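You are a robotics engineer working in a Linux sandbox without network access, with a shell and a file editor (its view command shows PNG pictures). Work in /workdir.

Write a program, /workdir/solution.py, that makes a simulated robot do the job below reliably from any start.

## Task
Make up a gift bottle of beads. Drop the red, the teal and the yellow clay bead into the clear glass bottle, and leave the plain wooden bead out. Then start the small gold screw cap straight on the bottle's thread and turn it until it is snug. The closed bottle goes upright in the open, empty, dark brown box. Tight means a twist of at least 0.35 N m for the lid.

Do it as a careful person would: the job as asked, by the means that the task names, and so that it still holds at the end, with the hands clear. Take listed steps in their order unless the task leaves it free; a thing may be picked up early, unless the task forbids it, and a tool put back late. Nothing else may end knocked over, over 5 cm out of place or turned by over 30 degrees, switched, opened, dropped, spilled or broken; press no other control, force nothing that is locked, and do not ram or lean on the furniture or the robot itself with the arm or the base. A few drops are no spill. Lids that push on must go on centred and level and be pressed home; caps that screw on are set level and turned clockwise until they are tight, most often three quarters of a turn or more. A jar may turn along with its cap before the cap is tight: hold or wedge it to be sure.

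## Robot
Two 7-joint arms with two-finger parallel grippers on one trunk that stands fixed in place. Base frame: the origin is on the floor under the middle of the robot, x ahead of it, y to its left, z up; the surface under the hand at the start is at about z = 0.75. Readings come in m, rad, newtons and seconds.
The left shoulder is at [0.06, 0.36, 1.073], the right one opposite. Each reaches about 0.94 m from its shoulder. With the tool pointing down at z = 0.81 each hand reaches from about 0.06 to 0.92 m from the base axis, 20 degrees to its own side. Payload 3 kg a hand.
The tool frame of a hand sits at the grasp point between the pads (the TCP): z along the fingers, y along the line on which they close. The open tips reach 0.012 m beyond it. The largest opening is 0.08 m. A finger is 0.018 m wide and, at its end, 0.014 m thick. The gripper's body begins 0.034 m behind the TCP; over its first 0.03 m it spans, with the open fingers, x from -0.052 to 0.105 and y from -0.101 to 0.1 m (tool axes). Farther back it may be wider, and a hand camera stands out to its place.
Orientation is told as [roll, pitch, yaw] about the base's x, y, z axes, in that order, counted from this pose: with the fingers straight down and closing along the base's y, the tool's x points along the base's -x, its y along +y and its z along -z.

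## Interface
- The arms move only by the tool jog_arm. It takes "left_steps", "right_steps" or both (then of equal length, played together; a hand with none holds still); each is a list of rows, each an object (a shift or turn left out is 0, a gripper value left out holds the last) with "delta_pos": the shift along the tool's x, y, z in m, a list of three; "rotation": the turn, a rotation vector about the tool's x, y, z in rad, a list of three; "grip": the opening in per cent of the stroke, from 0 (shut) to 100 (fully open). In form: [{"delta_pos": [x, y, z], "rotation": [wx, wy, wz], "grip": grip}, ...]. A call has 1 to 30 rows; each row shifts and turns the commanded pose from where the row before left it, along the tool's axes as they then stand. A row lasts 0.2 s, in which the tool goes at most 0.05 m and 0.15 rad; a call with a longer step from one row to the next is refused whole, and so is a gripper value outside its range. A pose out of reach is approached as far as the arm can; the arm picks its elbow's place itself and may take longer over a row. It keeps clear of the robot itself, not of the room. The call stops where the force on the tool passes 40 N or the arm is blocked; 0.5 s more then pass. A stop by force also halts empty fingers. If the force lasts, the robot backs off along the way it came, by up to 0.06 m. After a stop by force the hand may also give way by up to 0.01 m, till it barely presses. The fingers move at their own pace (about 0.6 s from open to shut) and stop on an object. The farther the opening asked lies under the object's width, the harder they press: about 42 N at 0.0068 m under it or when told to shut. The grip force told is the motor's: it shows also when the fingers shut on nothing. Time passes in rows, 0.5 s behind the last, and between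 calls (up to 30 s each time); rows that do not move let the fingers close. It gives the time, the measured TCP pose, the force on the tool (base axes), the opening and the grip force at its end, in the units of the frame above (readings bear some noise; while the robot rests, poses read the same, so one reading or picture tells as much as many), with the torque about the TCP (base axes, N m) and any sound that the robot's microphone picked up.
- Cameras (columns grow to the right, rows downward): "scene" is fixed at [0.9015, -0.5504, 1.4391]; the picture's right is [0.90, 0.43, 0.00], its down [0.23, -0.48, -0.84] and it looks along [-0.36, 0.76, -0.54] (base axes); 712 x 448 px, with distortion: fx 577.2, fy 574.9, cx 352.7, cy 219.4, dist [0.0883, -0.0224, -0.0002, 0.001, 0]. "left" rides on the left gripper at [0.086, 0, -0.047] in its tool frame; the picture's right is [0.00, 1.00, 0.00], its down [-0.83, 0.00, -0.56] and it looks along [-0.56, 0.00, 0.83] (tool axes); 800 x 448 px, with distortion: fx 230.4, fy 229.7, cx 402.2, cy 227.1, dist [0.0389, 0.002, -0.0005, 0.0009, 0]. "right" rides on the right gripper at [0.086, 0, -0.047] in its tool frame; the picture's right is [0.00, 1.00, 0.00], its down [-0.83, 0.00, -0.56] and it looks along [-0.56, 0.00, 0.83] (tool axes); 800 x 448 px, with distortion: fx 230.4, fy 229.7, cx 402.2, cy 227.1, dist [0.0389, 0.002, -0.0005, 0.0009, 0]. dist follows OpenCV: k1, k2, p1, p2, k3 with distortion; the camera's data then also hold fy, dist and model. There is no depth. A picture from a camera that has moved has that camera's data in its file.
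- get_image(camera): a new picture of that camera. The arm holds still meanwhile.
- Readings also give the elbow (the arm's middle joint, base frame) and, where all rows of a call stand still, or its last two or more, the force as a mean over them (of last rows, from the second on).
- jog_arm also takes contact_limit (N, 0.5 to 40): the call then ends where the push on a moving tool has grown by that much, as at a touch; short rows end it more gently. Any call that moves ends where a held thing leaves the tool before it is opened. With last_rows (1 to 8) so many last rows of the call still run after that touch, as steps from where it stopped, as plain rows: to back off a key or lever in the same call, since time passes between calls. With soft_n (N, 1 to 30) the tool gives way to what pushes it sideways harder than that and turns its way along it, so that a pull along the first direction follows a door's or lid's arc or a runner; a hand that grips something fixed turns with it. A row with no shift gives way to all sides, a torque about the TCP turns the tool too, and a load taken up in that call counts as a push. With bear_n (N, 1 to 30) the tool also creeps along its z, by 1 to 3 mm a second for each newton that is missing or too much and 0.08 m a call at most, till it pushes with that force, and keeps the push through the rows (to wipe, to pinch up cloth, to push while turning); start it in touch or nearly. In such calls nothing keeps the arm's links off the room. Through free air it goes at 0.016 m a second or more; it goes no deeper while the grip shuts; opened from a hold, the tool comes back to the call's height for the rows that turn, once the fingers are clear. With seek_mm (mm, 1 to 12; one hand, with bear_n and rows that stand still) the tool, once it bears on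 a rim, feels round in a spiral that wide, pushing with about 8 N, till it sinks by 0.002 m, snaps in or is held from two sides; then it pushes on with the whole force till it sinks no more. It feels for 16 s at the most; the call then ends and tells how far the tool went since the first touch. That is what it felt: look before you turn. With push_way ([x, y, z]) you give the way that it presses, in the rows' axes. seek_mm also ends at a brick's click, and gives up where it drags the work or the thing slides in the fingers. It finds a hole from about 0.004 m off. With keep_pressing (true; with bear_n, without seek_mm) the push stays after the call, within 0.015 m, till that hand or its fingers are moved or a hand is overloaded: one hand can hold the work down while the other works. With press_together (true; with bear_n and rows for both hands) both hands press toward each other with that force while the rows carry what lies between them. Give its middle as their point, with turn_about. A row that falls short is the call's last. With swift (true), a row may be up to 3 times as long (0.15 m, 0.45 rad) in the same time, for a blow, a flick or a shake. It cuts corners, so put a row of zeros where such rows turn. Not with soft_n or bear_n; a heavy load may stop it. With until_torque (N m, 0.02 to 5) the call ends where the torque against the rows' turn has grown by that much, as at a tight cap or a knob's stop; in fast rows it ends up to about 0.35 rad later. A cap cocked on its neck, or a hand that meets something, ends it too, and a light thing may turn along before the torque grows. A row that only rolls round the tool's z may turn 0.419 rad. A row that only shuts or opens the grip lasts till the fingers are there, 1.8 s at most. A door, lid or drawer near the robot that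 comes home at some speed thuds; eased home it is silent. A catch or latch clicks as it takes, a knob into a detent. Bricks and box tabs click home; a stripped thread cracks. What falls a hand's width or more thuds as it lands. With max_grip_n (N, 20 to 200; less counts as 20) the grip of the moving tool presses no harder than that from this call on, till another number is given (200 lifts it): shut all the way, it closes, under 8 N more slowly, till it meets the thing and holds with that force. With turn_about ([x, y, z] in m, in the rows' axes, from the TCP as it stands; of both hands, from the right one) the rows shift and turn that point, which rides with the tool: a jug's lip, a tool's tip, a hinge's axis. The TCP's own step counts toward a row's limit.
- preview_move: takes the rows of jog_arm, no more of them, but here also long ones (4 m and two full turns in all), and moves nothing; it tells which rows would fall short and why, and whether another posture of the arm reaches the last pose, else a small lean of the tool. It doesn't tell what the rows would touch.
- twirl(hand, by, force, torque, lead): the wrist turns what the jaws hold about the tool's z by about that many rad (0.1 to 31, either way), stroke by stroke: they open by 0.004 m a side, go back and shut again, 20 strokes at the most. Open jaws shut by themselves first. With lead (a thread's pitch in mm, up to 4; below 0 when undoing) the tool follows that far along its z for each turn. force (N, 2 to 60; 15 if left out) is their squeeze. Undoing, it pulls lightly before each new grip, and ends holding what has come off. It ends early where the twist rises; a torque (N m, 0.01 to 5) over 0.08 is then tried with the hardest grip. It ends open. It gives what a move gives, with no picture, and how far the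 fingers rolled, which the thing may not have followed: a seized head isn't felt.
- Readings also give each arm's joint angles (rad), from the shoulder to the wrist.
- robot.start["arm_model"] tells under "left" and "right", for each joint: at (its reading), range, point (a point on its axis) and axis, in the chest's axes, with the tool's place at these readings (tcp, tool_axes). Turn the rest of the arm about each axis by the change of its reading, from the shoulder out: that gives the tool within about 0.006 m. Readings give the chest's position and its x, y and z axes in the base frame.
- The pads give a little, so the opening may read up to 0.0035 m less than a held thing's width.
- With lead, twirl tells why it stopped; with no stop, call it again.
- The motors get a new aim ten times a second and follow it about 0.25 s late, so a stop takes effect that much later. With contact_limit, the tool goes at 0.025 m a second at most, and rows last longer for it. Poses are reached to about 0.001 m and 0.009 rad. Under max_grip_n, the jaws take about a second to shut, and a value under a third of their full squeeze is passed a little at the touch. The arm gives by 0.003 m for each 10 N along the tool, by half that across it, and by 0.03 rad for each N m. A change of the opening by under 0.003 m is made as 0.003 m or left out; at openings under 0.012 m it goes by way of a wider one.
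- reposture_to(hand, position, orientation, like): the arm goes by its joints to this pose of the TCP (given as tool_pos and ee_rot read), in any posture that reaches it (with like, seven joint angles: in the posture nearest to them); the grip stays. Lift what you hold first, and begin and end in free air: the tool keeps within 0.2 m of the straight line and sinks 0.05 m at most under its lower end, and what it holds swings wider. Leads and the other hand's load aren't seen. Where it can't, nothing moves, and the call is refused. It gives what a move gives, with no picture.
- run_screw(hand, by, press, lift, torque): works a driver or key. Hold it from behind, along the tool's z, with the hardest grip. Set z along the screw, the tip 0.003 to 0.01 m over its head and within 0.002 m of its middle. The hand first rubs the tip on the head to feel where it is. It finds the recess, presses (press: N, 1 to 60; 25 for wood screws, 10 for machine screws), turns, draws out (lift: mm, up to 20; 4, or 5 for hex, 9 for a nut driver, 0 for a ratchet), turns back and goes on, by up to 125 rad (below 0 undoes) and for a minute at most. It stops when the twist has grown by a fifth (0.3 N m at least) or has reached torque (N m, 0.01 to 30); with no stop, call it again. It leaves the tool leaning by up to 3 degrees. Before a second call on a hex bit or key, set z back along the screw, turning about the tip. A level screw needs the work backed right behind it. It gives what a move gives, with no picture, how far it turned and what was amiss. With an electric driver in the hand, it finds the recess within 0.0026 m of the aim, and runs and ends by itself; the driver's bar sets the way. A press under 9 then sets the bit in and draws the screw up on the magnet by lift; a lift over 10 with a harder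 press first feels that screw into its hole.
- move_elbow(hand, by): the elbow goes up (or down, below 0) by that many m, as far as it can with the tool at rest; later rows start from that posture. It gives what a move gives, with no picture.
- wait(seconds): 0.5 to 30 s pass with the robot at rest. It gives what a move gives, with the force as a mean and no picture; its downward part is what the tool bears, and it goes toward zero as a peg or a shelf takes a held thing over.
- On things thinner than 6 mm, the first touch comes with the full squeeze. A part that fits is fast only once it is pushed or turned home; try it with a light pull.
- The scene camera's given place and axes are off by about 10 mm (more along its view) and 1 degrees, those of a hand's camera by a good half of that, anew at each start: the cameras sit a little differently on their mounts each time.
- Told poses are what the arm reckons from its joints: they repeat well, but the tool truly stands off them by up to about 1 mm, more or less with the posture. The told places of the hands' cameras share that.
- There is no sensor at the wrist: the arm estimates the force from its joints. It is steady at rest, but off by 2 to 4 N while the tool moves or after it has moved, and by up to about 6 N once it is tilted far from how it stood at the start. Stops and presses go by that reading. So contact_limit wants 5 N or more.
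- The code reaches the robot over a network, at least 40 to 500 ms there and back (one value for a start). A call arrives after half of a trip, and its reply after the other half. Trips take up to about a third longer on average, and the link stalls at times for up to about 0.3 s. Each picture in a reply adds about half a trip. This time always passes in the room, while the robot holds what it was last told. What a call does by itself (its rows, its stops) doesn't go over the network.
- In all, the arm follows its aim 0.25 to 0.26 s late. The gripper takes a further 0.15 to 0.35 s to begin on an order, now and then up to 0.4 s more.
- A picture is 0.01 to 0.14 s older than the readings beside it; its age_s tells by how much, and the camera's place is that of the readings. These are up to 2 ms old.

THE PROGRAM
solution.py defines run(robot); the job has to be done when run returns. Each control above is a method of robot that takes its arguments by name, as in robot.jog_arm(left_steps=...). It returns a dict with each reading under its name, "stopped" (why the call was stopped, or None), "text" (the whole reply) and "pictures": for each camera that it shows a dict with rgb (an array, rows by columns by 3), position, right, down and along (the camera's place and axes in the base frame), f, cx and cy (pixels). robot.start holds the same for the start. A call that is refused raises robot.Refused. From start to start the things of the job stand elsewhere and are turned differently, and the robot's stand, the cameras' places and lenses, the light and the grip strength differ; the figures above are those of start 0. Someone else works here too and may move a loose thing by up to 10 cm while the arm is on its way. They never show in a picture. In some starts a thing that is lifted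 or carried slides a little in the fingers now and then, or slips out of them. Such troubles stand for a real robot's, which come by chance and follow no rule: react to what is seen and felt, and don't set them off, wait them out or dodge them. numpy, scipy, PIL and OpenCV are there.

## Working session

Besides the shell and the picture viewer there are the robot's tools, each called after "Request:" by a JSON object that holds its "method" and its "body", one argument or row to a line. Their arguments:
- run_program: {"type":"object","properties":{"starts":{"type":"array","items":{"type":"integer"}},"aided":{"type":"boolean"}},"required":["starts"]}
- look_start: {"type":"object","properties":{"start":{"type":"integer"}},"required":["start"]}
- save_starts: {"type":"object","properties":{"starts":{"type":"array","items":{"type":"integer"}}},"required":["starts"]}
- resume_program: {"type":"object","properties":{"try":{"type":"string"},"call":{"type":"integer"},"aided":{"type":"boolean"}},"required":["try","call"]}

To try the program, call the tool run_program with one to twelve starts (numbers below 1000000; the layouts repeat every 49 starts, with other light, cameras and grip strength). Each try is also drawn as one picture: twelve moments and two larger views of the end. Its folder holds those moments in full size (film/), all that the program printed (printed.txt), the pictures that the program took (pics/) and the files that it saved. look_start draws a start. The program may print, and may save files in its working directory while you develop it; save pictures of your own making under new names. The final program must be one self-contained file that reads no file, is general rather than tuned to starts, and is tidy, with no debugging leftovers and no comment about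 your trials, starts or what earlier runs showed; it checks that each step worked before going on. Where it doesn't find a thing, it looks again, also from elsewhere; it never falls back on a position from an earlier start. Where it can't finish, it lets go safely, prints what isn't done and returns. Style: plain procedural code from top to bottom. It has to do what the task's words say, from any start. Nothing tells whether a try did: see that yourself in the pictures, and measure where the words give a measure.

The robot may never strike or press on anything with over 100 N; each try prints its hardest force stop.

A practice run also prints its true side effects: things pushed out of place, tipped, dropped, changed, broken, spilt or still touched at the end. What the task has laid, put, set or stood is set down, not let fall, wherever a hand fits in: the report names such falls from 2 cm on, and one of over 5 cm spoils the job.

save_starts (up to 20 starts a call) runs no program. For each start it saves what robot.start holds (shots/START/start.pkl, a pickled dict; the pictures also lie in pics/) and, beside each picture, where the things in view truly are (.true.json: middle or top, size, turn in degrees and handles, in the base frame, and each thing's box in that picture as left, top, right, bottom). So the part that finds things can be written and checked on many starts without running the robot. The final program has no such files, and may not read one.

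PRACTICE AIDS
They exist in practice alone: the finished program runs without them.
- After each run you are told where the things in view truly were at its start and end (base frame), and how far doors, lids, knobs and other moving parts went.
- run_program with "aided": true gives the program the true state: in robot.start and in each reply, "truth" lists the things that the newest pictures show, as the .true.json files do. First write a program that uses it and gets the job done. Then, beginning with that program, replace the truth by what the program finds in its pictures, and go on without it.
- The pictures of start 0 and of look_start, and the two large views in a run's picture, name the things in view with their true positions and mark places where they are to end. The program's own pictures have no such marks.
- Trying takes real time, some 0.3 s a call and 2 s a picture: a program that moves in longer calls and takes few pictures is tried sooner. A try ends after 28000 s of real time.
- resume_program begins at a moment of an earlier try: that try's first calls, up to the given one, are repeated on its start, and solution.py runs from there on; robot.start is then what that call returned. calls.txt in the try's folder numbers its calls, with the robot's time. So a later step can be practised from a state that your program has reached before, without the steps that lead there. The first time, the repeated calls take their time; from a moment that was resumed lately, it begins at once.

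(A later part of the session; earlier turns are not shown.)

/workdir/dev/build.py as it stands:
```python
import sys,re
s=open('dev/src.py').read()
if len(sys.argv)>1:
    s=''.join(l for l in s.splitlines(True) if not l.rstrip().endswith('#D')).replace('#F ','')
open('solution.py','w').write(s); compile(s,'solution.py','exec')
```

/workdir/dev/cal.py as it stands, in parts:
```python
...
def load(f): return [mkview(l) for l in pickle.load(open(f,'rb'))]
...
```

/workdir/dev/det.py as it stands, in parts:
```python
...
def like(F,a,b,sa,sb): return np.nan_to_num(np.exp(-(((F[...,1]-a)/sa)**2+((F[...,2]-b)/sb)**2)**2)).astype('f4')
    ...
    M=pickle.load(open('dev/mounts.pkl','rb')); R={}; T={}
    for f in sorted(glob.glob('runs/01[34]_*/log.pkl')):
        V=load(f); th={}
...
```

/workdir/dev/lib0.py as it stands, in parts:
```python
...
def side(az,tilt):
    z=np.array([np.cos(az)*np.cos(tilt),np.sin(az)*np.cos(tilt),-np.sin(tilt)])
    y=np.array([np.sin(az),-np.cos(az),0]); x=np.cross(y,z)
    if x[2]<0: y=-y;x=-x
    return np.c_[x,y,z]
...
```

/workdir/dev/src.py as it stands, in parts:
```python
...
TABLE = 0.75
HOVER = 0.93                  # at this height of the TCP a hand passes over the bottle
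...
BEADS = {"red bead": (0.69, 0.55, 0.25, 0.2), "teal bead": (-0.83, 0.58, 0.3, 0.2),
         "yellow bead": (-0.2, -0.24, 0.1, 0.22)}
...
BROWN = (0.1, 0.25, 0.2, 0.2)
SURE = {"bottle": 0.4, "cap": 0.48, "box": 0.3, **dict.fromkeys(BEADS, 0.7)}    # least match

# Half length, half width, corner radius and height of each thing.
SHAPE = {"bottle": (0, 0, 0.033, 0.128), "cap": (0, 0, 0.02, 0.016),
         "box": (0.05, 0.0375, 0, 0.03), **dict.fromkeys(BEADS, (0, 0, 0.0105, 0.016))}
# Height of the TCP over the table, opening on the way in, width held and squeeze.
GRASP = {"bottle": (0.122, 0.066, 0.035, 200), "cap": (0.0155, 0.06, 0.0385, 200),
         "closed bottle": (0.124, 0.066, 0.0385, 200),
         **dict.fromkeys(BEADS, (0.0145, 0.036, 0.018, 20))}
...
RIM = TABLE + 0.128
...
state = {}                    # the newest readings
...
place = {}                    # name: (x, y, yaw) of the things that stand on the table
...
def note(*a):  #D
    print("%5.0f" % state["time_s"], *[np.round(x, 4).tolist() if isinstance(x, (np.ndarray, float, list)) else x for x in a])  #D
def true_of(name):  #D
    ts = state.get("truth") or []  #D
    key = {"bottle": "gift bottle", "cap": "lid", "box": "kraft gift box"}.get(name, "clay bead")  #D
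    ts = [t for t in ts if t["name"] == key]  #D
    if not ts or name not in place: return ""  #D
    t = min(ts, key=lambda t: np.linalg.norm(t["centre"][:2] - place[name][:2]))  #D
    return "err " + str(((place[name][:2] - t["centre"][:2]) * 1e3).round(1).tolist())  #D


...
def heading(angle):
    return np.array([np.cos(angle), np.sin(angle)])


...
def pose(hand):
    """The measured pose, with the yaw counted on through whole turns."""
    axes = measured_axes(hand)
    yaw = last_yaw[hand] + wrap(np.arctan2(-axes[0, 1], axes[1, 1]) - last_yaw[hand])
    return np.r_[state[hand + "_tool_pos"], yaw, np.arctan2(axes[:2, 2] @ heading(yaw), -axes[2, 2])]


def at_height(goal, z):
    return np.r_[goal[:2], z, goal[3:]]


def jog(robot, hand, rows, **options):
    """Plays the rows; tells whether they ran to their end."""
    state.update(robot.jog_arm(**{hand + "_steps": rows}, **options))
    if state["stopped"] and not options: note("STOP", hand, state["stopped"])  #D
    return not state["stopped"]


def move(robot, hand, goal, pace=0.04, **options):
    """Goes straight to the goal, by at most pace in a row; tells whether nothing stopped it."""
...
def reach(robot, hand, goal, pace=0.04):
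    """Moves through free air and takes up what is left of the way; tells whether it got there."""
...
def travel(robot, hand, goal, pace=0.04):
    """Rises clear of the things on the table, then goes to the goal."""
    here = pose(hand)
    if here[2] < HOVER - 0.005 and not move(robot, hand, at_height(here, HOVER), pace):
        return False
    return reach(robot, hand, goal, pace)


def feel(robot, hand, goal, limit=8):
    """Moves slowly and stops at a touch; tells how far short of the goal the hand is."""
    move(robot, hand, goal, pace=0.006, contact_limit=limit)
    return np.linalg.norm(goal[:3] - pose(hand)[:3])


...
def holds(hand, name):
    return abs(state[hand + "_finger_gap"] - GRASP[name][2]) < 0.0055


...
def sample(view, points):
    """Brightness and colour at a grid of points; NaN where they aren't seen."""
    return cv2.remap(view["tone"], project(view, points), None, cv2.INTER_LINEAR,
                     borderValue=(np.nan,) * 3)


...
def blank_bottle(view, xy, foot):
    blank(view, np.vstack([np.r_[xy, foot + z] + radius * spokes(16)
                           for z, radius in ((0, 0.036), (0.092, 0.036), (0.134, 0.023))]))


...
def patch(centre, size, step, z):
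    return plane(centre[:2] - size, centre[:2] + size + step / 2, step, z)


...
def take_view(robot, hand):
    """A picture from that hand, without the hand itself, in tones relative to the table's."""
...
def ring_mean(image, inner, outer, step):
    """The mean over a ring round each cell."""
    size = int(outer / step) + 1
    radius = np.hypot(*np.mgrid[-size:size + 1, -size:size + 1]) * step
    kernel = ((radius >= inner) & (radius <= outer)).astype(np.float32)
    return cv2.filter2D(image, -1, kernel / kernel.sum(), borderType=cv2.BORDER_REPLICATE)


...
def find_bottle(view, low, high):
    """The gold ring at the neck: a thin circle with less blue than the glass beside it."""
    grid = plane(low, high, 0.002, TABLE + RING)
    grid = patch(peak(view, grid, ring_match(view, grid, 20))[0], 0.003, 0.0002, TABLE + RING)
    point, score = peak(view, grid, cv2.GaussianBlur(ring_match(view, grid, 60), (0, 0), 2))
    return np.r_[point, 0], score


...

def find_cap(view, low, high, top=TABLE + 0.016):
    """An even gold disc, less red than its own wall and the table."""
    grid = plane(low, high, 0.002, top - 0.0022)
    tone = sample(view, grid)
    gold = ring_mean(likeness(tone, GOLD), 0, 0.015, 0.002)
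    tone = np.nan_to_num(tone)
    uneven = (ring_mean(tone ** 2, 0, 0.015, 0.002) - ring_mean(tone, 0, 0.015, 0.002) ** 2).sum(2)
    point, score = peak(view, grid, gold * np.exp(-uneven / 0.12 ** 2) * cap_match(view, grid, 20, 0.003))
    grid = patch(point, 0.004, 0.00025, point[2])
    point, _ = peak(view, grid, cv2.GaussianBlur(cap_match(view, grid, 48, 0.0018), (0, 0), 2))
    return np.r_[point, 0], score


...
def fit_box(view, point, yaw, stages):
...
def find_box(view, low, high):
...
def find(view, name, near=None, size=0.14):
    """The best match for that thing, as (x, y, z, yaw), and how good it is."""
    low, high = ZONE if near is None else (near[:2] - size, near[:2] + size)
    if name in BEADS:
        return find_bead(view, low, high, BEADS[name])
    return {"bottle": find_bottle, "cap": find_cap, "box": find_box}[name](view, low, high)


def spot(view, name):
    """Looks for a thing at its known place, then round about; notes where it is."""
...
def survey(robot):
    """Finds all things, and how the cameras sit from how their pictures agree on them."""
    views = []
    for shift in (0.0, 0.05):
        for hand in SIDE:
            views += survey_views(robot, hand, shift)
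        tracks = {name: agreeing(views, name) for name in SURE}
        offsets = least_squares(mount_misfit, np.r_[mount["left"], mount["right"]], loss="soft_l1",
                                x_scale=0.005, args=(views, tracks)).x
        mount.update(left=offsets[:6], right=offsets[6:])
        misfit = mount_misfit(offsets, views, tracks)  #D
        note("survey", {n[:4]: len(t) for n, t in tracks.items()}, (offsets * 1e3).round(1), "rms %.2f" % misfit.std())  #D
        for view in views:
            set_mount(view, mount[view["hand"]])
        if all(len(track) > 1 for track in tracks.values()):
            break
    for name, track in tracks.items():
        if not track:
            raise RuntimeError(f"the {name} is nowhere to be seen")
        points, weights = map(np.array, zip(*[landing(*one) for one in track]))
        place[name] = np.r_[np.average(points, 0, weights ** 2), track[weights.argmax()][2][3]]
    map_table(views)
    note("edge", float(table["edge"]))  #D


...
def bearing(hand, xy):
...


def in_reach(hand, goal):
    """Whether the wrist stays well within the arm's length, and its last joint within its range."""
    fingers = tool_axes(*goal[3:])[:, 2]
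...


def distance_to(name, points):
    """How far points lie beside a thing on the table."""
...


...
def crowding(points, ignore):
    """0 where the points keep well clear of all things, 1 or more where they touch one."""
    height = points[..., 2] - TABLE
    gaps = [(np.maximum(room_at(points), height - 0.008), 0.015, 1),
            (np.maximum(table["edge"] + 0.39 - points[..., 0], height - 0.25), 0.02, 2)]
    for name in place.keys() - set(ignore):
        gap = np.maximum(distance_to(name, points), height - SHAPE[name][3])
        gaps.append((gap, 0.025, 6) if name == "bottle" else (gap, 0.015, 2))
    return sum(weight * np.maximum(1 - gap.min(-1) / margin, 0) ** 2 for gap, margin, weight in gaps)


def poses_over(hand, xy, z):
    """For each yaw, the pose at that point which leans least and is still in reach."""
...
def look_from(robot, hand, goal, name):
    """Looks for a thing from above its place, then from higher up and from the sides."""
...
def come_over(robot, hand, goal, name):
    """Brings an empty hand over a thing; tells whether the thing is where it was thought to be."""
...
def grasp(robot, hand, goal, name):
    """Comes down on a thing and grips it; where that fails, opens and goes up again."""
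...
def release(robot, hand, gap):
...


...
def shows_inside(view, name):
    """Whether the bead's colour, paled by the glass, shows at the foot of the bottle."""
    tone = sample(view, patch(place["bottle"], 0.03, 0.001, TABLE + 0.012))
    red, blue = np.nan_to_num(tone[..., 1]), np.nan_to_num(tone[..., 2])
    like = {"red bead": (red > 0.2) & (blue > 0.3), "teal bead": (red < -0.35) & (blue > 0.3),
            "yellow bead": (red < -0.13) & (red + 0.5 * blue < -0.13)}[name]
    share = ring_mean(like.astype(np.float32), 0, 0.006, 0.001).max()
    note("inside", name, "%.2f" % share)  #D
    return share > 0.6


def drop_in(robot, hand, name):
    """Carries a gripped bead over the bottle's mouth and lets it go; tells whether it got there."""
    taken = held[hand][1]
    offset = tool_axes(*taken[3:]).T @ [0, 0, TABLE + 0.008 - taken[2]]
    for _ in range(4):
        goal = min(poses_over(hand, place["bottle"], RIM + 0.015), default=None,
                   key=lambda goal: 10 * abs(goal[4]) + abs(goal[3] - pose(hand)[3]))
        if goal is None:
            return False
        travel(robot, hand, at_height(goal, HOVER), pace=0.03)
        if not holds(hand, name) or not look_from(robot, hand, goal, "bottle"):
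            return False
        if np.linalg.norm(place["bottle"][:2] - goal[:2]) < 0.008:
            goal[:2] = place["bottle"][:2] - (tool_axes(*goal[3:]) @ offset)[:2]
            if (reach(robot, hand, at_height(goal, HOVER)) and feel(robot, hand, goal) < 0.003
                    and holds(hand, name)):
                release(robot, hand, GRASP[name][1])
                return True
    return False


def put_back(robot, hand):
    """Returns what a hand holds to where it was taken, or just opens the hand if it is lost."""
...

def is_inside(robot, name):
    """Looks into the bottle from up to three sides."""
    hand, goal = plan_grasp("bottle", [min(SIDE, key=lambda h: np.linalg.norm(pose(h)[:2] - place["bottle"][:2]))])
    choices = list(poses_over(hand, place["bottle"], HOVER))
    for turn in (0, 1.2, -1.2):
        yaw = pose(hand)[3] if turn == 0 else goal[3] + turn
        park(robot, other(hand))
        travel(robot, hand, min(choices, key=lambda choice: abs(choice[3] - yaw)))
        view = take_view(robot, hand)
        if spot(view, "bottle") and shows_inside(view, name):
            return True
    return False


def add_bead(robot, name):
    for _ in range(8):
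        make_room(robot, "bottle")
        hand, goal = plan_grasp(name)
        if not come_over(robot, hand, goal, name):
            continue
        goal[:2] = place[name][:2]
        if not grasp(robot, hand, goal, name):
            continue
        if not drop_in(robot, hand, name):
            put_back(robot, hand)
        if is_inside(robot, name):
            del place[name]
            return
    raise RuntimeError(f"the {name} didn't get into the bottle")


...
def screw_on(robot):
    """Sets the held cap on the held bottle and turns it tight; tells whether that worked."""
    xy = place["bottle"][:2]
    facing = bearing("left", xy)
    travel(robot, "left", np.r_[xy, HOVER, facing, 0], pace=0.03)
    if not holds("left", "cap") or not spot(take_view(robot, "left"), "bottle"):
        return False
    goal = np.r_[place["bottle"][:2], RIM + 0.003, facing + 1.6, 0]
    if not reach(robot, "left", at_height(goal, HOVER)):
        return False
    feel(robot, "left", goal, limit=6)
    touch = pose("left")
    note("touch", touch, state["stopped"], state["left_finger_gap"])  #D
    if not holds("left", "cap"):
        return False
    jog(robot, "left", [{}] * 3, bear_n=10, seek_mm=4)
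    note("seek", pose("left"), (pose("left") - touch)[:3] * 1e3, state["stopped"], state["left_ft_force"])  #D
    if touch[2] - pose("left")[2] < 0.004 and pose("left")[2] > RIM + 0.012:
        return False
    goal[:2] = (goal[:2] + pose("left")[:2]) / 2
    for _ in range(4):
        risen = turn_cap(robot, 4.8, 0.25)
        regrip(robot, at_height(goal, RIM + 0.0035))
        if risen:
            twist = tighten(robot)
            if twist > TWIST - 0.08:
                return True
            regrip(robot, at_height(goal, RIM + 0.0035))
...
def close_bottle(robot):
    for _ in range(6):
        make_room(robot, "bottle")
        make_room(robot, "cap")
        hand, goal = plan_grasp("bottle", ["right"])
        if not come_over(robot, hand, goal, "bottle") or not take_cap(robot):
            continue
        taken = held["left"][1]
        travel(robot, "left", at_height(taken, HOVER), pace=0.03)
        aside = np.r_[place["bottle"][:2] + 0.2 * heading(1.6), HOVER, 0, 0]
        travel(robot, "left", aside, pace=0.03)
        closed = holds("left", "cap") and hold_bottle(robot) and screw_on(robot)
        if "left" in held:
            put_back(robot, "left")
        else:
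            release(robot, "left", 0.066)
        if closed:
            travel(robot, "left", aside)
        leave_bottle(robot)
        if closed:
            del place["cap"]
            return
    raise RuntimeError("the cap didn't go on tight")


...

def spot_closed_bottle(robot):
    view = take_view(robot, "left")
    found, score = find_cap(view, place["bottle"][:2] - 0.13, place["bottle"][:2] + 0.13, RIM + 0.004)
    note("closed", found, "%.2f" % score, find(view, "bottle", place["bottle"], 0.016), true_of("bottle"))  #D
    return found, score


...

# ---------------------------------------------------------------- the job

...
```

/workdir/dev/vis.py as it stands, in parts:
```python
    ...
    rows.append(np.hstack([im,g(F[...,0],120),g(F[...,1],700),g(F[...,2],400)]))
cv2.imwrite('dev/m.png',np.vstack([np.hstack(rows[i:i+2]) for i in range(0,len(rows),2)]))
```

View /workdir/runs/017_start3/film.png

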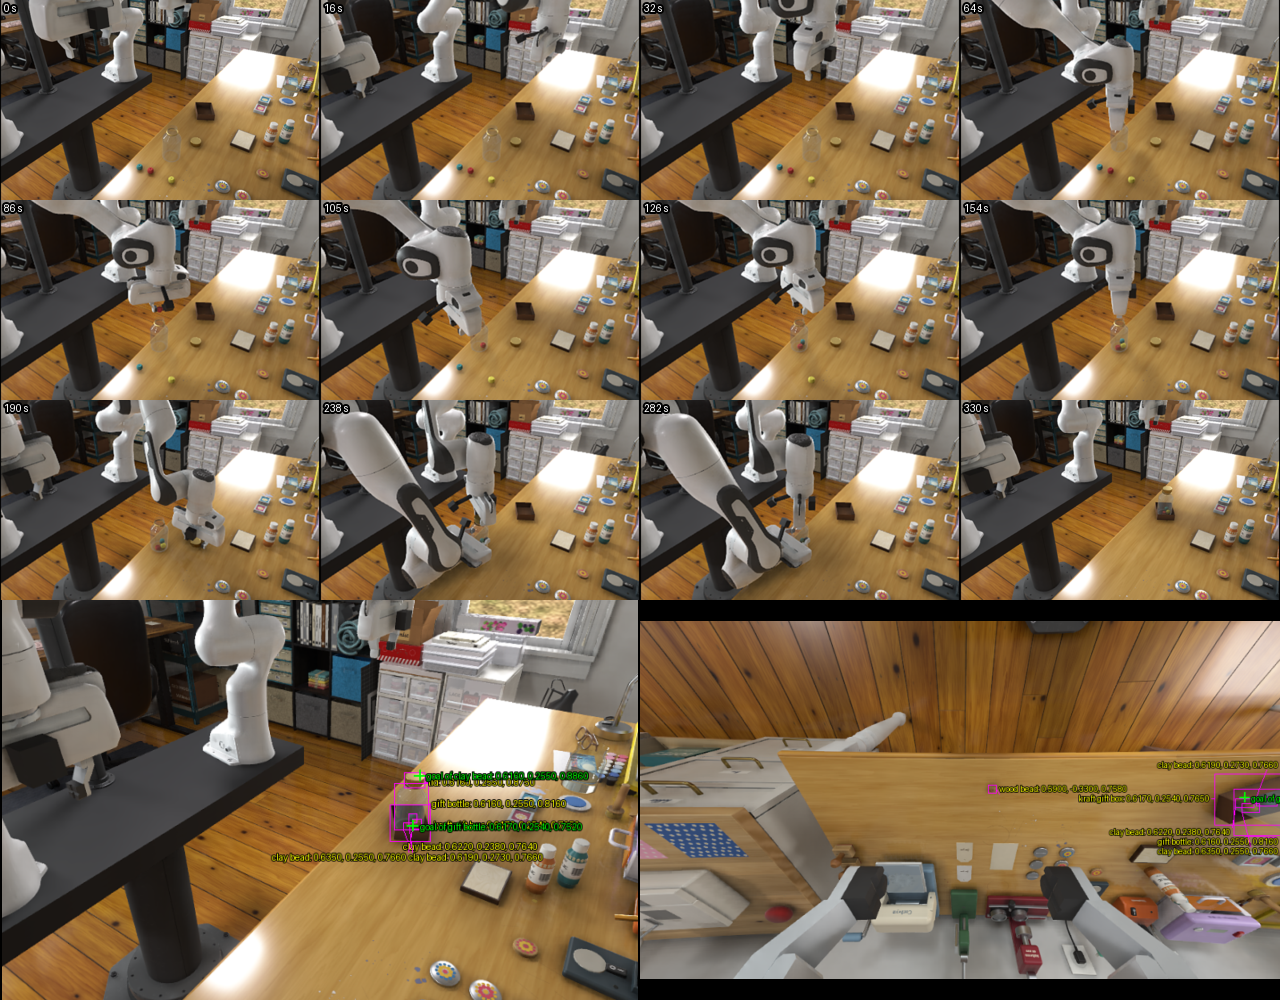

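```bash
cd /workdir; head -22 runs/017_start3/printed.txt | cut -c1-200
```

```text
   36 survey {'bott': 7, 'cap': 7, 'box': 7, 'red ': 7, 'teal': 7, 'yell': 7} [3.1, -0.5, -0.1, 5.2, -1.7, 0.3, -1.4, 1.5, 2.0, -0.9, 2.0, -1.1] rms 1.06
   36 edge 0.506
   53 see bottle [0.6236, -0.0569, 0.0] s 0.74 d 0.6 err [-0.4, -0.9]
   53 shift bottle to [0.561, -0.04] lift 0.008
   60 grasp bottle right [0.6236, -0.0569, 0.872, 0.494, 0.0] gap 0.034 F 33.2
   64 set down [0.5612, -0.0399, 0.872, 0.494, 0.0] [0.5615, -0.0401, 0.8713, 0.492, 0.003] stopped in row 2 (right hand): the force on the tool changed by as much as was asked; the commanded pose now
   66 see bottle [0.5618, -0.0411, 0.0] s 0.73 d 1.3 err [-0.2, -1.1]
   73 see red bead [0.6023, -0.1557, 0.0] s 0.95 d 0.9 err [-1.7, 0.3]
   83 grasp red bead right [0.6023, -0.1557, 0.7645, 2.4213, -0.0] gap 0.0197 F 17.9
   88 MISS bottle 0.06
   90 MISS bottle 0.13
   91 MISS bottle 0.12
   94 see bottle [0.5632, -0.0403, 0.0] s 0.48 d 1.6 err [1.2, -0.3]
  101 MISS bottle -0.13
  103 see bottle [0.5622, -0.0405, 0.0] s 0.34 d 1.0 err [0.2, -0.5]
  103 inside red bead 1.00
  106 see teal bead [0.5643, -0.1639, 0.0] s 0.97 d 0.4 err [-0.7, 0.1]
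  115 grasp teal bead right [0.5643, -0.1639, 0.7645, 1.1568, 0.0] gap 0.0194 F 18.8
  119 see bottle [0.5632, -0.0397, 0.0] s 0.67 d 1.3 err [1.2, 0.3]
  128 see bottle [0.5632, -0.0407, 0.0] s 0.62 d 1.0 err [1.2, -0.7]
  128 inside teal bead 1.00
  131 see yellow bead [0.6791, -0.1488, 0.0] s 0.97 d 0.2 err [-0.9, 0.2]
```

View /workdir/runs/017_start3/map.png

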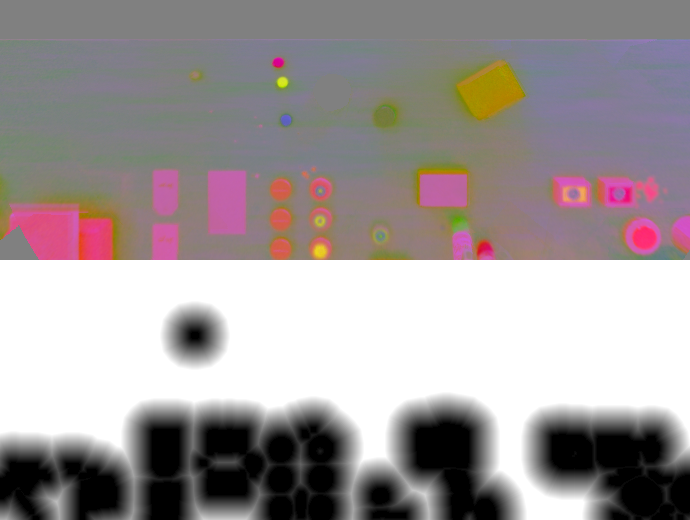

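```bash
cd /workdir; cat > dev/lv.py <<'E'
import pickle,sys,numpy as np,cv2
# lv.py run  t0 t1 | i i i
L=pickle.load(open(sys.argv[1]+'/log.pkl','rb'))
idx=[int(np.argmin([abs(l['t']-float(a)) for l in L])) for a in sys.argv[2:]]
ims=[]
for i in idx:
    im=L[i]['lens']['rgb'][...,::-1].copy(); cv2.putText(im,'%s %.0f %s'%(L[i]['hand'],L[i]['t'],np.round(L[i]['pose'],2)),(5,20),0,0.6,(0,0,255),2); ims.append(im)
if len(ims)%2: ims.append(ims[0]*0)
cv2.imwrite('dev/m.png',np.vstack([np.hstack(ims[i:i+2]) for i in range(0,len(ims),2)]))
E
python dev/lv.py runs/017_start3 88 90 119 215
```

```text
(no output)
```

View /workdir/dev/m.png

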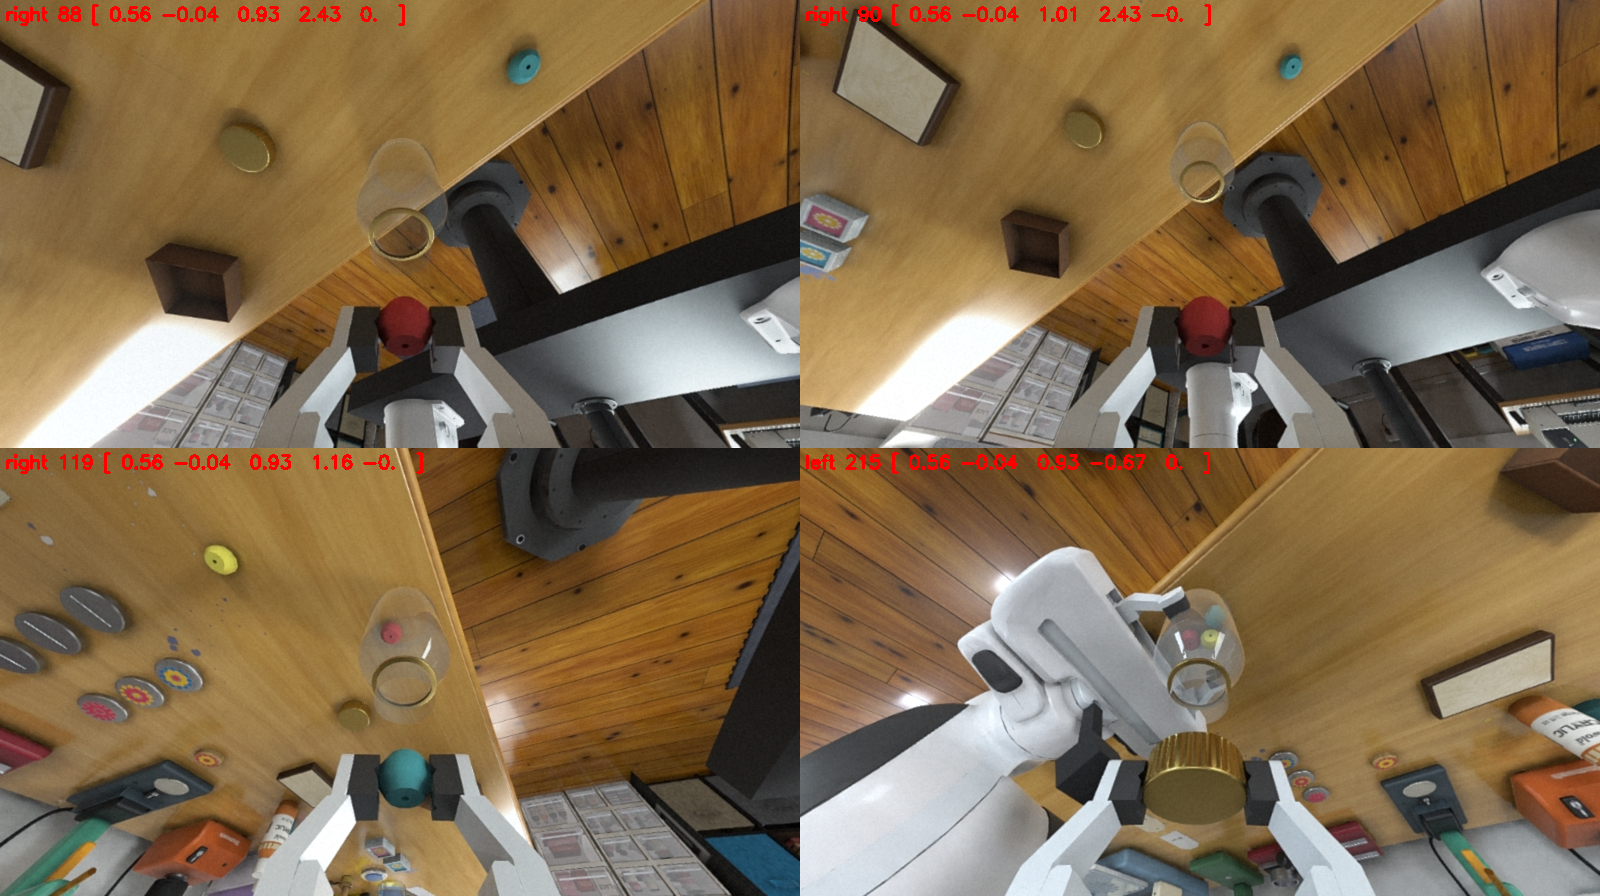

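```bash
cd /workdir; python - <<'E'
s=open('dev/src.py').read()
def rep(a,b,n=1):
    global s
    assert s.count(a)>=1,a
    s=s.replace(a,b)
rep('''    print("%5.0f" % state["time_s"], *[np.round(x, 4).tolist() if isinstance(x, (np.ndarray, float, list)) else x for x in a])  #D''',
'''    print("%5.0f" % state["time_s"], *[np.round(x, 4).tolist() if isinstance(x, (np.ndarray, float, list)) else str(x)[:110] for x in a], file=open("notes.txt", "a"))  #D''')
rep('''{"bottle": "gift bottle", "cap"''','''{"bottle": "gift bottle", "closed bottle": "gift bottle", "cap"''')
rep('''SURE = {"bottle": 0.4, "cap": 0.48, "box": 0.3, **dict.fromkeys(BEADS, 0.7)}    # least match''',
'''# The least match that counts as a sighting.
SURE = {"bottle": 0.4, "closed bottle": 0.45, "cap": 0.48, "box": 0.3, **dict.fromkeys(BEADS, 0.7)}''')
rep('''SHAPE = {"bottle": (0, 0, 0.033, 0.128), "cap": (0, 0, 0.02, 0.016),
         "box": (0.05, 0.0375, 0, 0.03), **dict.fromkeys(BEADS, (0, 0, 0.0105, 0.016))}''',
'''SHAPE = {"bottle": (0, 0, 0.033, 0.128), "closed bottle": (0, 0, 0.033, 0.132),
         "cap": (0, 0, 0.02, 0.016), "box": (0.05, 0.0375, 0, 0.03),
         **dict.fromkeys(BEADS, (0, 0, 0.0105, 0.016))}''')
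rep('def find_cap(view, low, high, top=TABLE + 0.016):','def find_cap(view, low, high, top):')
rep('''    return {"bottle": find_bottle, "cap": find_cap, "box": find_box}[name](view, low, high)''',
'''    if name in ("cap", "closed bottle"):
        return find_cap(view, low, high, TABLE + SHAPE[name][3])
    return find_bottle(view, low, high) if name == "bottle" else find_box(view, low, high)''')
rep('for name in SURE}','for name in ("bottle", "cap", "box", *BEADS)}')
rep('''key=lambda goal: 10 * abs(goal[4]) + abs(goal[3] - pose(hand)[3]))''','''key=lambda goal: 10 * abs(goal[4]) + abs(goal[3]))''')
rep('''    share = ring_mean(like.astype(np.float32), 0, 0.006, 0.001).max()''','''    share = ring_mean(like.astype(np.float32), 0, 0.006, 0.001)[distance_to("bottle", grid) < -0.006].max()''')
rep('''    tone = sample(view, patch(place["bottle"], 0.03, 0.001, TABLE + 0.012))
    red, blue = np.nan_to_num(tone[..., 1]), np.nan_to_num(tone[..., 2])''','''    grid = patch(place["bottle"], 0.034, 0.001, TABLE + 0.014)
    _, red, blue = cv2.split(np.nan_to_num(sample(view, grid)))''')
a=s.index('def is_inside'); b=s.index('def add_bead')
s=s[:a]+'''def is_inside(robot, hand, name):
    """Looks into the bottle from up to three sides."""
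    for yaw in (0, 1, -1):
        goal = min(poses_over(hand, place["bottle"], HOVER), default=None,
                   key=lambda goal: abs(goal[3] - yaw))
        if goal is not None and travel(robot, hand, goal):
            view = take_view(robot, hand)
            if spot(view, "bottle") and shows_inside(view, name):
                return True
    return False


'''+s[b:]
rep('if is_inside(robot, name):','if is_inside(robot, hand, name):')
rep('''    facing = bearing("left", xy)
    travel(robot, "left", np.r_[xy, HOVER, facing, 0], pace=0.03)''','''    travel(robot, "left", np.r_[xy, HOVER, pose("right")[3] + 1.9, 0], pace=0.03)''')
rep('facing + 1.6, 0]','bearing("left", xy) + 1.6, 0]')
rep('''    jog(robot, "left", [{}] * 3, bear_n=10, seek_mm=4)
    note("seek", pose("left"), (pose("left") - touch)[:3] * 1e3, state["stopped"], state["left_ft_force"])  #D
    if touch[2] - pose("left")[2] < 0.004 and pose("left")[2] > RIM + 0.012:
        return False
''','''    if touch[2] > RIM + 0.0115:
        jog(robot, "left", [{}] * 3, bear_n=10, seek_mm=4)
        note("seek", pose("left"), (pose("left") - touch)[:3] * 1e3, state["stopped"], state["left_ft_force"])  #D
        if touch[2] - pose("left")[2] < 0.004 and pose("left")[2] > RIM + 0.0115:
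            return False
''')
rep('''            del place["cap"]
''','''            del place["cap"]
            place["closed bottle"] = place.pop("bottle")
''')
rep('''gaps.append((gap, 0.025, 6) if name == "bottle" else''','''gaps.append((gap, 0.025, 6) if "bottle" in name else''')
a=s.index('def spot_closed_bottle'); b=s.index('# ---------------------------------------------------------------- the job')
s=s[:a]+'''def box_is_under(robot, foot):
    """Whether the near part of the box's rim shows in its place, round the bottle in the hand."""
    view = take_view(robot, "left")
    blank_bottle(view, pose("left")[:2], foot)
    found, score = fit_box(view, place["box"], place["box"][2], [(0.008, 0.0005, 0, 1, 0.003)])
    note("box under", (found[:2] - place["box"][:2]) * 1e3, score)  #D
    return score > 0.2 and np.linalg.norm(found[:2] - place["box"][:2]) < 0.007


def lower_into_box(robot, there, lift):
    """Lowers the bottle; where its foot meets the rim, tries a little to either side."""
    for shift in (0, 0.003, -0.003, 0.006, -0.006):
        goal = there + np.r_[shift * heading(place["box"][2] + np.pi / 2), 0, 0, 0]
        reach(robot, "left", at_height(goal, lift), pace=0.01)
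        if not holds("left", "closed bottle") or (shift == 0 and not box_is_under(robot, TABLE + 0.04)):
            return False
        feel(robot, "left", at_height(goal, there[2] - 0.002), limit=6)
        note("box down", shift, pose("left") - goal, state["stopped"])  #D
        if pose("left")[2] < there[2] + 0.014:
            release(robot, "left", 0.066)
            return True
        move(robot, "left", at_height(goal, lift), pace=0.01)
    return False


def is_boxed(robot, there):
    """Whether the cap shows at its full height over the middle of the box."""
    place["closed bottle"][:2] = pose("left")[:2]
    if not look_from(robot, "left", np.r_[pose("left")[:2], there[2:]], "closed bottle"):
        return False
    return distance_to("box", place["closed bottle"]) == 0 and box_is_under(robot, TABLE)


def box_bottle(robot):
    name = "closed bottle"
    for _ in range(6):
        choices = [goal for goal in poses_over("left", place["box"], TABLE + GRASP[name][0])
                   if in_reach("left", np.r_[place[name][:2], goal[2:]])]
        if not choices:
            raise RuntimeError("the box is out of reach")
        there = min(choices, key=lambda goal: 5 * abs(goal[4]) + 0.1 * abs(goal[3])
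                    + abs(np.sin(goal[3] - place["box"][2])))
        goal = np.r_[place[name][:2], there[2:]]
        if not come_over(robot, "left", there, "box") or not come_over(robot, "left", goal, name):
            continue
        there[:2], goal[:2] = place["box"][:2], place[name][:2]
        if not grasp(robot, "left", goal, name):
            continue
        lift = goal[2] + 0.04
        if move(robot, "left", at_height(goal, lift), pace=0.01):
            move(robot, "left", at_height(there, lift), pace=0.02)
        if not lower_into_box(robot, there, lift):
            put_back(robot, "left")
        if is_boxed(robot, there):
            return
    raise RuntimeError("the bottle didn't get into the box")


'''+s[b:]
open('dev/src.py','w').write(s)
E
python dev/build.py
```

```text
(no output)
```

Request:
{"method": "run_program", "body": {
  "starts": [0,2,5,59],
  "aided": true
}}

```text
start 0: the program ran to its end; ended at 352 s after 220 calls; force stops 0; side effects: none; picture: runs/018_start0/film.png
truly, at the start (base frame, m): clay bead middle [0.732, 0.126, 0.758], turned -141.0 degrees; gift bottle middle [0.837, 0.016, 0.814], turned 98.0 degrees; clay bead middle [0.616, -0.017, 0.758], turned -131.0 degrees; clay bead middle [0.659, -0.024, 0.758], turned -32.0 degrees; kraft gift box inside top [0.619, 0.176, 0.752], turned 91.0 degrees; wood bead middle [0.59, -0.33, 0.758], turned 0.0 degrees; badge back middle [0.82, -0.16, 0.753], turned -90.0 degrees
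truly, at the end (base frame, m): clay bead middle [0.569, 0.081, 0.762], turned -121.0 degrees; gift bottle middle [0.565, 0.079, 0.814], turned 98.0 degrees; clay bead middle [0.616, -0.017, 0.758], turned -131.0 degrees; clay bead middle [0.659, -0.024, 0.758], turned -32.0 degrees; kraft gift box inside top [0.619, 0.176, 0.752], turned 91.0 degrees; wood bead middle [0.59, -0.33, 0.758], turned 0.0 degrees; kraft gift box middle [0.619, 0.176, 0.765], turned 91.0 degrees
truly, parts that move: glue gun trigger slides from 0 (shut) to 14 (open) mm: -0 at the start, -0 to -0 on the way, -0 at the end; paint shaker power switch turns from -7 (shut) to 7 (open) degrees: -7 at the start, -7 to -7 on the way, -7 at the end; badge press lever turns from 0 (shut) to 70 (open) degrees: -0 at the start, -0 to -0 on the way, -0 at the end; glue gun base power switch turns from -7 (shut) to 7 (open) degrees: -7 at the start, -7 to -7 on the way, -7 at the end
not done: the red bead is nowhere to be seen

start 2: the program ran to its end; ended at 641 s after 462 calls; force stops 0; side effects: none; picture: runs/018_start2/film.png
truly, at the start (base frame, m): clay bead middle [0.615, 0.094, 0.758], turned 103.0 degrees; gift bottle middle [0.667, -0.119, 0.814], turned 89.0 degrees; clay bead middle [0.612, -0.326, 0.758], turned -175.0 degrees; clay bead middle [0.778, -0.078, 0.758], turned 99.0 degrees; kraft gift box inside top [0.71, 0.248, 0.752], turned -62.0 degrees; kraft gift box middle [0.71, 0.248, 0.765], turned -62.0 degrees; lid middle [0.72, 0.0, 0.758], turned 0.0 degrees; wooden plaque middle [0.865, 0.115, 0.756], turned -90.0 degrees
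truly, at the end (base frame, m): clay bead middle [0.61, 0.118, 0.762], turned -161.0 degrees; gift bottle middle [0.608, 0.11, 0.814], turned 92.0 degrees; clay bead middle [0.612, -0.326, 0.758], turned -175.0 degrees; clay bead middle [0.778, -0.078, 0.758], turned 99.0 degrees; kraft gift box inside top [0.71, 0.248, 0.752], turned -62.0 degrees; wood bead middle [0.64, -0.38, 0.758], turned 0.0 degrees
not done: the red bead is nowhere to be seen

start 5: the program ran to its end; ended at 224 s after 186 calls; force stops 0; side effects: none; picture: runs/018_start5/film.png
truly, at the start (base frame, m): clay bead middle [0.79, 0.079, 0.758], turned 58.0 degrees; gift bottle middle [0.598, -0.095, 0.814], turned 85.0 degrees; clay bead middle [0.758, -0.192, 0.758], turned 157.0 degrees; clay bead middle [0.776, -0.331, 0.758], turned 26.0 degrees; kraft gift box inside top [0.584, 0.334, 0.752], turned -113.0 degrees; wood bead middle [0.59, -0.33, 0.758], turned 0.0 degrees; plain card middle [0.85, -0.27, 0.75], turned -90.0 degrees; badge back middle [0.82, -0.16, 0.753], turned -90.0 degrees; gift tag middle [0.83, -0.395, 0.751], turned -90.0 degrees; kraft gift box middle [0.584, 0.334, 0.765], turned -113.0 degrees; lid middle [0.67, 0.05, 0.758], turned 0.0 degrees
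truly, at the end (base frame, m): clay bead middle [0.551, 0.115, 0.764], turned 114.0 degrees; gift bottle middle [0.564, 0.11, 0.814], turned 85.0 degrees; clay bead middle [0.758, -0.192, 0.758], turned 157.0 degrees; clay bead middle [0.776, -0.331, 0.758], turned 26.0 degrees; kraft gift box inside top [0.584, 0.334, 0.752], turned -113.0 degrees; kraft gift box middle [0.584, 0.334, 0.765], turned -113.0 degrees; wood bead middle [0.59, -0.33, 0.758], turned 0.0 degrees
truly, parts that move: glue gun trigger slides from 0 (shut) to 14 (open) mm: -0 at the start, -0 to -0 on the way, -0 at the end; glue gun base power switch turns from -7 (shut) to 7 (open) degrees: -7 at the start, -7 to -7 on the way, -7 at the end
not done: the red bead is nowhere to be seen

start 59: the program ran to its end; ended at 413 s after 227 calls; force stops 0; side effects: none; picture: runs/018_start59/film.png
truly, at the start (base frame, m): clay bead middle [0.636, -0.136, 0.758], turned -31.0 degrees; gift bottle middle [0.555, 0.047, 0.814], turned -47.0 degrees; clay bead middle [0.806, -0.162, 0.758], turned 0.0 degrees; clay bead middle [0.561, -0.373, 0.758], turned 24.0 degrees; kraft gift box inside top [0.681, 0.447, 0.752], turned 30.0 degrees; lid middle [0.67, 0.1, 0.758], turned 0.0 degrees; wood bead middle [0.59, -0.28, 0.758], turned 0.0 degrees
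truly, at the end (base frame, m): clay bead middle [0.689, 0.463, 0.764], turned -140.0 degrees; gift bottle middle [0.68, 0.448, 0.816], turned -47.0 degrees; clay bead middle [0.689, 0.44, 0.766], turned -118.0 degrees; clay bead middle [0.664, 0.46, 0.766], turned 56.0 degrees; kraft gift box inside top [0.681, 0.447, 0.752], turned 30.0 degrees; lid middle [0.68, 0.448, 0.875], turned 99.0 degrees; wood bead middle [0.59, -0.28, 0.758], turned 0.0 degrees; kraft gift box middle [0.681, 0.447, 0.765], turned 30.0 degrees
truly, parts that move: glue gun trigger slides from 0 (shut) to 14 (open) mm: -0 at the start, -0 to -0 on the way, -0 at the end; roller embosser folder turns from 0 (shut) to 110 (open) degrees: -0 at the start, -0 to -0 on the way, -0 at the end; roller embosser plate slides from 0 (shut) to 250 (open) mm: 0 at the start, 0 to 0 on the way, 0 at the end; resin lamp tray slides from 0 (shut) to 115 (open) mm: 0 at the start, 0 to 0 on the way, 0 at the end; resin lamp start button slides from 0 (shut) to 2 (open) mm: -0 at the start, -0 to -0 on the way, -0 at the end
done
```

```bash
cd /workdir; for d in runs/018_*; do echo "## $d"; grep -v -E " see | grasp (red|teal|yel)|inside .* 1.00" $d/notes.txt | cut -c1-190; done
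```

```text
## runs/018_start0
   40 survey {'bott': 1, 'cap': 9, 'box': 7, 'red ': 9, 'teal': 8, 'yell': 8} [2.2, 1.2, -6.6, -1.7, 10.6, 13.7, 0.6, -3.9, -4.2, 0.6, 11.0, -8.5] rms 0.44
  100 survey {'bott': 4, 'cap': 17, 'box': 13, 'red ': 18, 'teal': 15, 'yell': 16} [1.3, 1.3, -7.4, -2.5, 12.4, 15.2, 0.4, -4.2, -4.1, -0.1, 11.2, -8.6] rms 0.43
  100 edge 0.51
  132 MISS bottle 0.00
  133 MISS bottle 0.00
  138 shift bottle to [0.595, -0.16] lift 0.008
  146 grasp bottle left [0.8372, 0.0158, 0.874, -0.0237, 0.4] gap 0.0334 F 41.8
  155 set down [0.5946, -0.1598, 0.874, -0.0237, 0.4] [0.5948, -0.1602, 0.8741, -0.0274, 0.4] stopped in row 2 (left hand): the force on the tool changed by as much as was asked; the command
  188 inside red bead 0.04
  191 inside red bead 0.53
  194 inside red bead 0.57
  200 MISS red bead 0.00
  203 MISS red bead 0.00
  207 MISS red bead 0.01
  209 MISS red bead 0.00
  254 found red bead [0.6002, -0.1573, 0.0] 0.95 err [2.2, 1.7]
  260 shift bottle to [0.565, 0.08] lift 0.038
  267 grasp bottle right [0.5948, -0.16, 0.872, 0.3593, 0.0] gap 0.0334 F 41.4
  278 set down [0.5649, 0.0804, 0.872, 0.3593, 0.0] [0.5659, 0.0799, 0.8724, 0.354, -0.005] stopped in row 7 (right hand): the force on the tool changed by as much as was asked; the commande
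  284 MISS bottle 0.21
  290 MISS red bead 0.00
  294 MISS red bead 0.00
  296 MISS red bead 0.00
  298 MISS red bead 0.00
## runs/018_start2
   47 survey {'bott': 6, 'cap': 10, 'box': 7, 'red ': 9, 'teal': 5, 'yell': 7} [-2.3, 3.5, -10.8, 7.6, 1.6, -10.7, 5.5, -1.7, -1.4, -4.1, 10.6, 10.5] rms 0.50
   47 edge 0.554
   65 shift bottle to [0.624, -0.13] lift 0.008
   72 grasp bottle right [0.6677, -0.121, 0.872, 0.3754, 0.0] gap 0.034 F 24.2
   77 set down [0.6244, -0.1297, 0.872, 0.3754, 0.0] [0.6245, -0.1288, 0.8718, 0.375, 0.007] None
  121 inside red bead 0.02
  124 inside red bead 0.46
  130 inside red bead 0.58
  132 MISS red bead 0.00
  136 MISS red bead 0.00
  140 MISS red bead 0.00
  144 MISS red bead 0.00
  192 found red bead [0.6296, -0.1205, 0.0] 0.98 err [1.6, -1.5]
  197 shift bottle to [0.609, 0.11] lift 0.038
  203 grasp bottle right [0.6258, -0.1297, 0.872, 0.3905, 0.0] gap 0.0344 F 24.7
  212 set down [0.6092, 0.1104, 0.872, 0.3905, 0.0] [0.6084, 0.111, 0.8727, 0.391, -0.002] stopped in row 7 (right hand): the force on the tool changed by as much as was asked; the commanded
  224 MISS red bead 0.00
  226 MISS red bead 0.00
  229 MISS red bead 0.00
  233 MISS red bead 0.00
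  282 found red bead [0.6091, 0.1161, 0.0] 0.80 err [-0.9, -2.9]
  287 shift bottle to [0.609, -0.115] lift 0.038
  294 grasp bottle left [0.6064, 0.1112, 0.872, -0.4292, 0.0] gap 0.0342 F 25.0
  303 set down [0.609, -0.1147, 0.872, -0.4292, 0.0] [0.6095, -0.1148, 0.8715, -0.426, 0.002] None
  315 MISS red bead 0.00
  317 MISS red bead 0.00
  319 MISS red bead 0.00
  322 MISS red bead 0.00
  370 found red bead [0.614, -0.107, 0.0] 0.96 err [1.0, -1.0]
  374 shift bottle to [0.609, 0.11] lift 0.038
  383 grasp bottle right [0.6112, -0.1163, 0.872, 0.4201, 0.0] gap 0.034 F 25.2
  393 set down [0.6088, 0.1096, 0.872, 0.4201, 0.0] [0.6087, 0.1099, 0.8721, 0.422, 0.004] stopped in row 7 (right hand): the force on the tool changed by as much as was asked; the commanded
  405 MISS red bead 0.00
  407 MISS red bead 0.00
  410 MISS red bead 0.00
  412 MISS red bead 0.00
  463 found red bead [0.6098, 0.1152, 0.0] 0.74 err [-1.2, -3.8]
  467 shift bottle to [0.609, -0.115] lift 0.038
  474 grasp bottle left [0.6074, 0.111, 0.872, -0.429, 0.0] gap 0.034 F 25.4
  484 set down [0.6094, -0.115, 0.872, -0.429, 0.0] [0.6102, -0.1141, 0.8721, -0.43, 0.004] stopped in row 7 (left hand): the force on the tool changed by as much as was asked; the commanded
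  493 MISS red bead 0.00
  496 MISS red bead 0.00
  500 MISS red bead 0.00
  504 MISS red bead 0.00
  551 found red bead [0.6146, -0.1065, 0.0] 0.97 err [1.6, -0.5]
  556 shift bottle to [0.609, 0.11] lift 0.038
  563 grasp bottle right [0.6116, -0.1158, 0.872, 0.4203, 0.0] gap 0.034 F 25.0
  574 set down [0.6092, 0.1093, 0.872, 0.4203, 0.0] [0.6091, 0.1092, 0.8715, 0.415, 0.0] stopped in row 7 (right hand): the force on the tool changed by as much as was asked; the commanded p
  582 MISS red bead 0.00
  585 MISS red bead 0.00
  587 MISS red bead 0.00
  590 MISS red bead 0.00
## runs/018_start5
   40 survey {'bott': 7, 'cap': 9, 'box': 5, 'red ': 9, 'teal': 9, 'yell': 7} [-3.1, 1.9, 2.0, -2.9, -4.2, -4.3, -0.5, 3.1, -2.9, 15.7, -8.6, -12.6] rms 0.36
   40 edge 0.508
   86 inside red bead 0.26
   88 inside red bead 0.54
   92 inside red bead 0.48
   95 MISS red bead 0.00
   96 MISS red bead 0.00
   98 MISS red bead 0.00
  142 found red bead [0.5844, -0.0887, 0.0] 0.97 err [-0.6, 1.3]
  147 shift bottle to [0.563, 0.11] lift 0.038
  153 grasp bottle right [0.5974, -0.0957, 0.872, 0.4574, 0.0] gap 0.0339 F 31.1
  162 set down [0.5636, 0.1103, 0.872, 0.4574, 0.0] [0.563, 0.1095, 0.872, 0.457, 0.003] stopped in row 7 (right hand): the force on the tool changed by as much as was asked; the commanded p
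  169 MISS red bead 0.00
  172 MISS red bead 0.00
  176 MISS red bead 0.00
  179 MISS red bead 0.00
## runs/018_start59
   49 survey {'bott': 6, 'cap': 9, 'box': 5, 'red ': 9, 'teal': 9, 'yell': 4} [0.1, 0.7, -0.7, 4.6, -6.6, 0.7, 2.7, -1.6, 0.2, -0.3, -2.1, -3.7] rms 0.34
   49 edge 0.508
   76 shift bottle to [0.563, -0.025] lift 0.008
   83 grasp bottle left [0.5547, 0.0467, 0.872, -0.5642, 0.0] gap 0.033 F 32.6
   90 set down [0.5626, -0.0253, 0.872, -0.5642, 0.0] [0.5628, -0.0257, 0.8728, -0.562, 0.004] stopped in row 2 (left hand): the force on the tool changed by as much as was asked; the comman
  133 inside red bead 0.63
  177 GRASP FAILED yellow bead [0.5608, -0.3734, 0.7651, -0.021, -0.002] None
  244 grasp cap left [0.6694, 0.0992, 0.7655, -0.5987, 0.0] gap 0.0387 F 32.7
  261 grasp cap left [0.6694, 0.0994, 0.7655, 0.9721, 0.0] gap 0.0386 F 32.6
  287 hold [0.5614, -0.0261, 0.8035, -1.7517, -1.5408] [0.5617, -0.0261, 0.8032, -1.753, -1.5361] 0.0647 32.8
  300 touch [0.5616, -0.0246, 0.8839, 0.946, -0.003] stopped in row 9 (left hand): the force on the tool changed by as much as was asked; the commanded pose now li 0.0386
  306 turn [0.5622, -0.0245, 0.8823, -1.457, 0.0] [-5.4, 3.8, 9.7] [0.08, 0.31] 0.0386 None
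  312 turn [0.5623, -0.0242, 0.8807, -3.4792, 0.002] [-0.9, 2.0, -2.3] [-0.03, 0.2] 0.0384 stopped in row 22 (left hand): the torque grew by the amount asked; the commanded pose is now the m
  353 tighten 15 [0.44, 0.48] [0.42, 0.58] [0.5617, -0.0246, 0.8812, 0.306, -0.0]
  392 grasp closed bottle left [0.563, -0.0238, 0.874, 0.5314, 0.0] gap 0.0395 F 33.4
  401 box under [-1.5, 0.0] 0.3698
  404 box down 0 [-0.0005, 0.0014, 0.0019, 0.0056, -0.0] stopped in row 8 (left hand): the force on the tool changed by as much as was asked; the commanded pose now li
  408 box under [-1.5, -1.0] 0.3719
```

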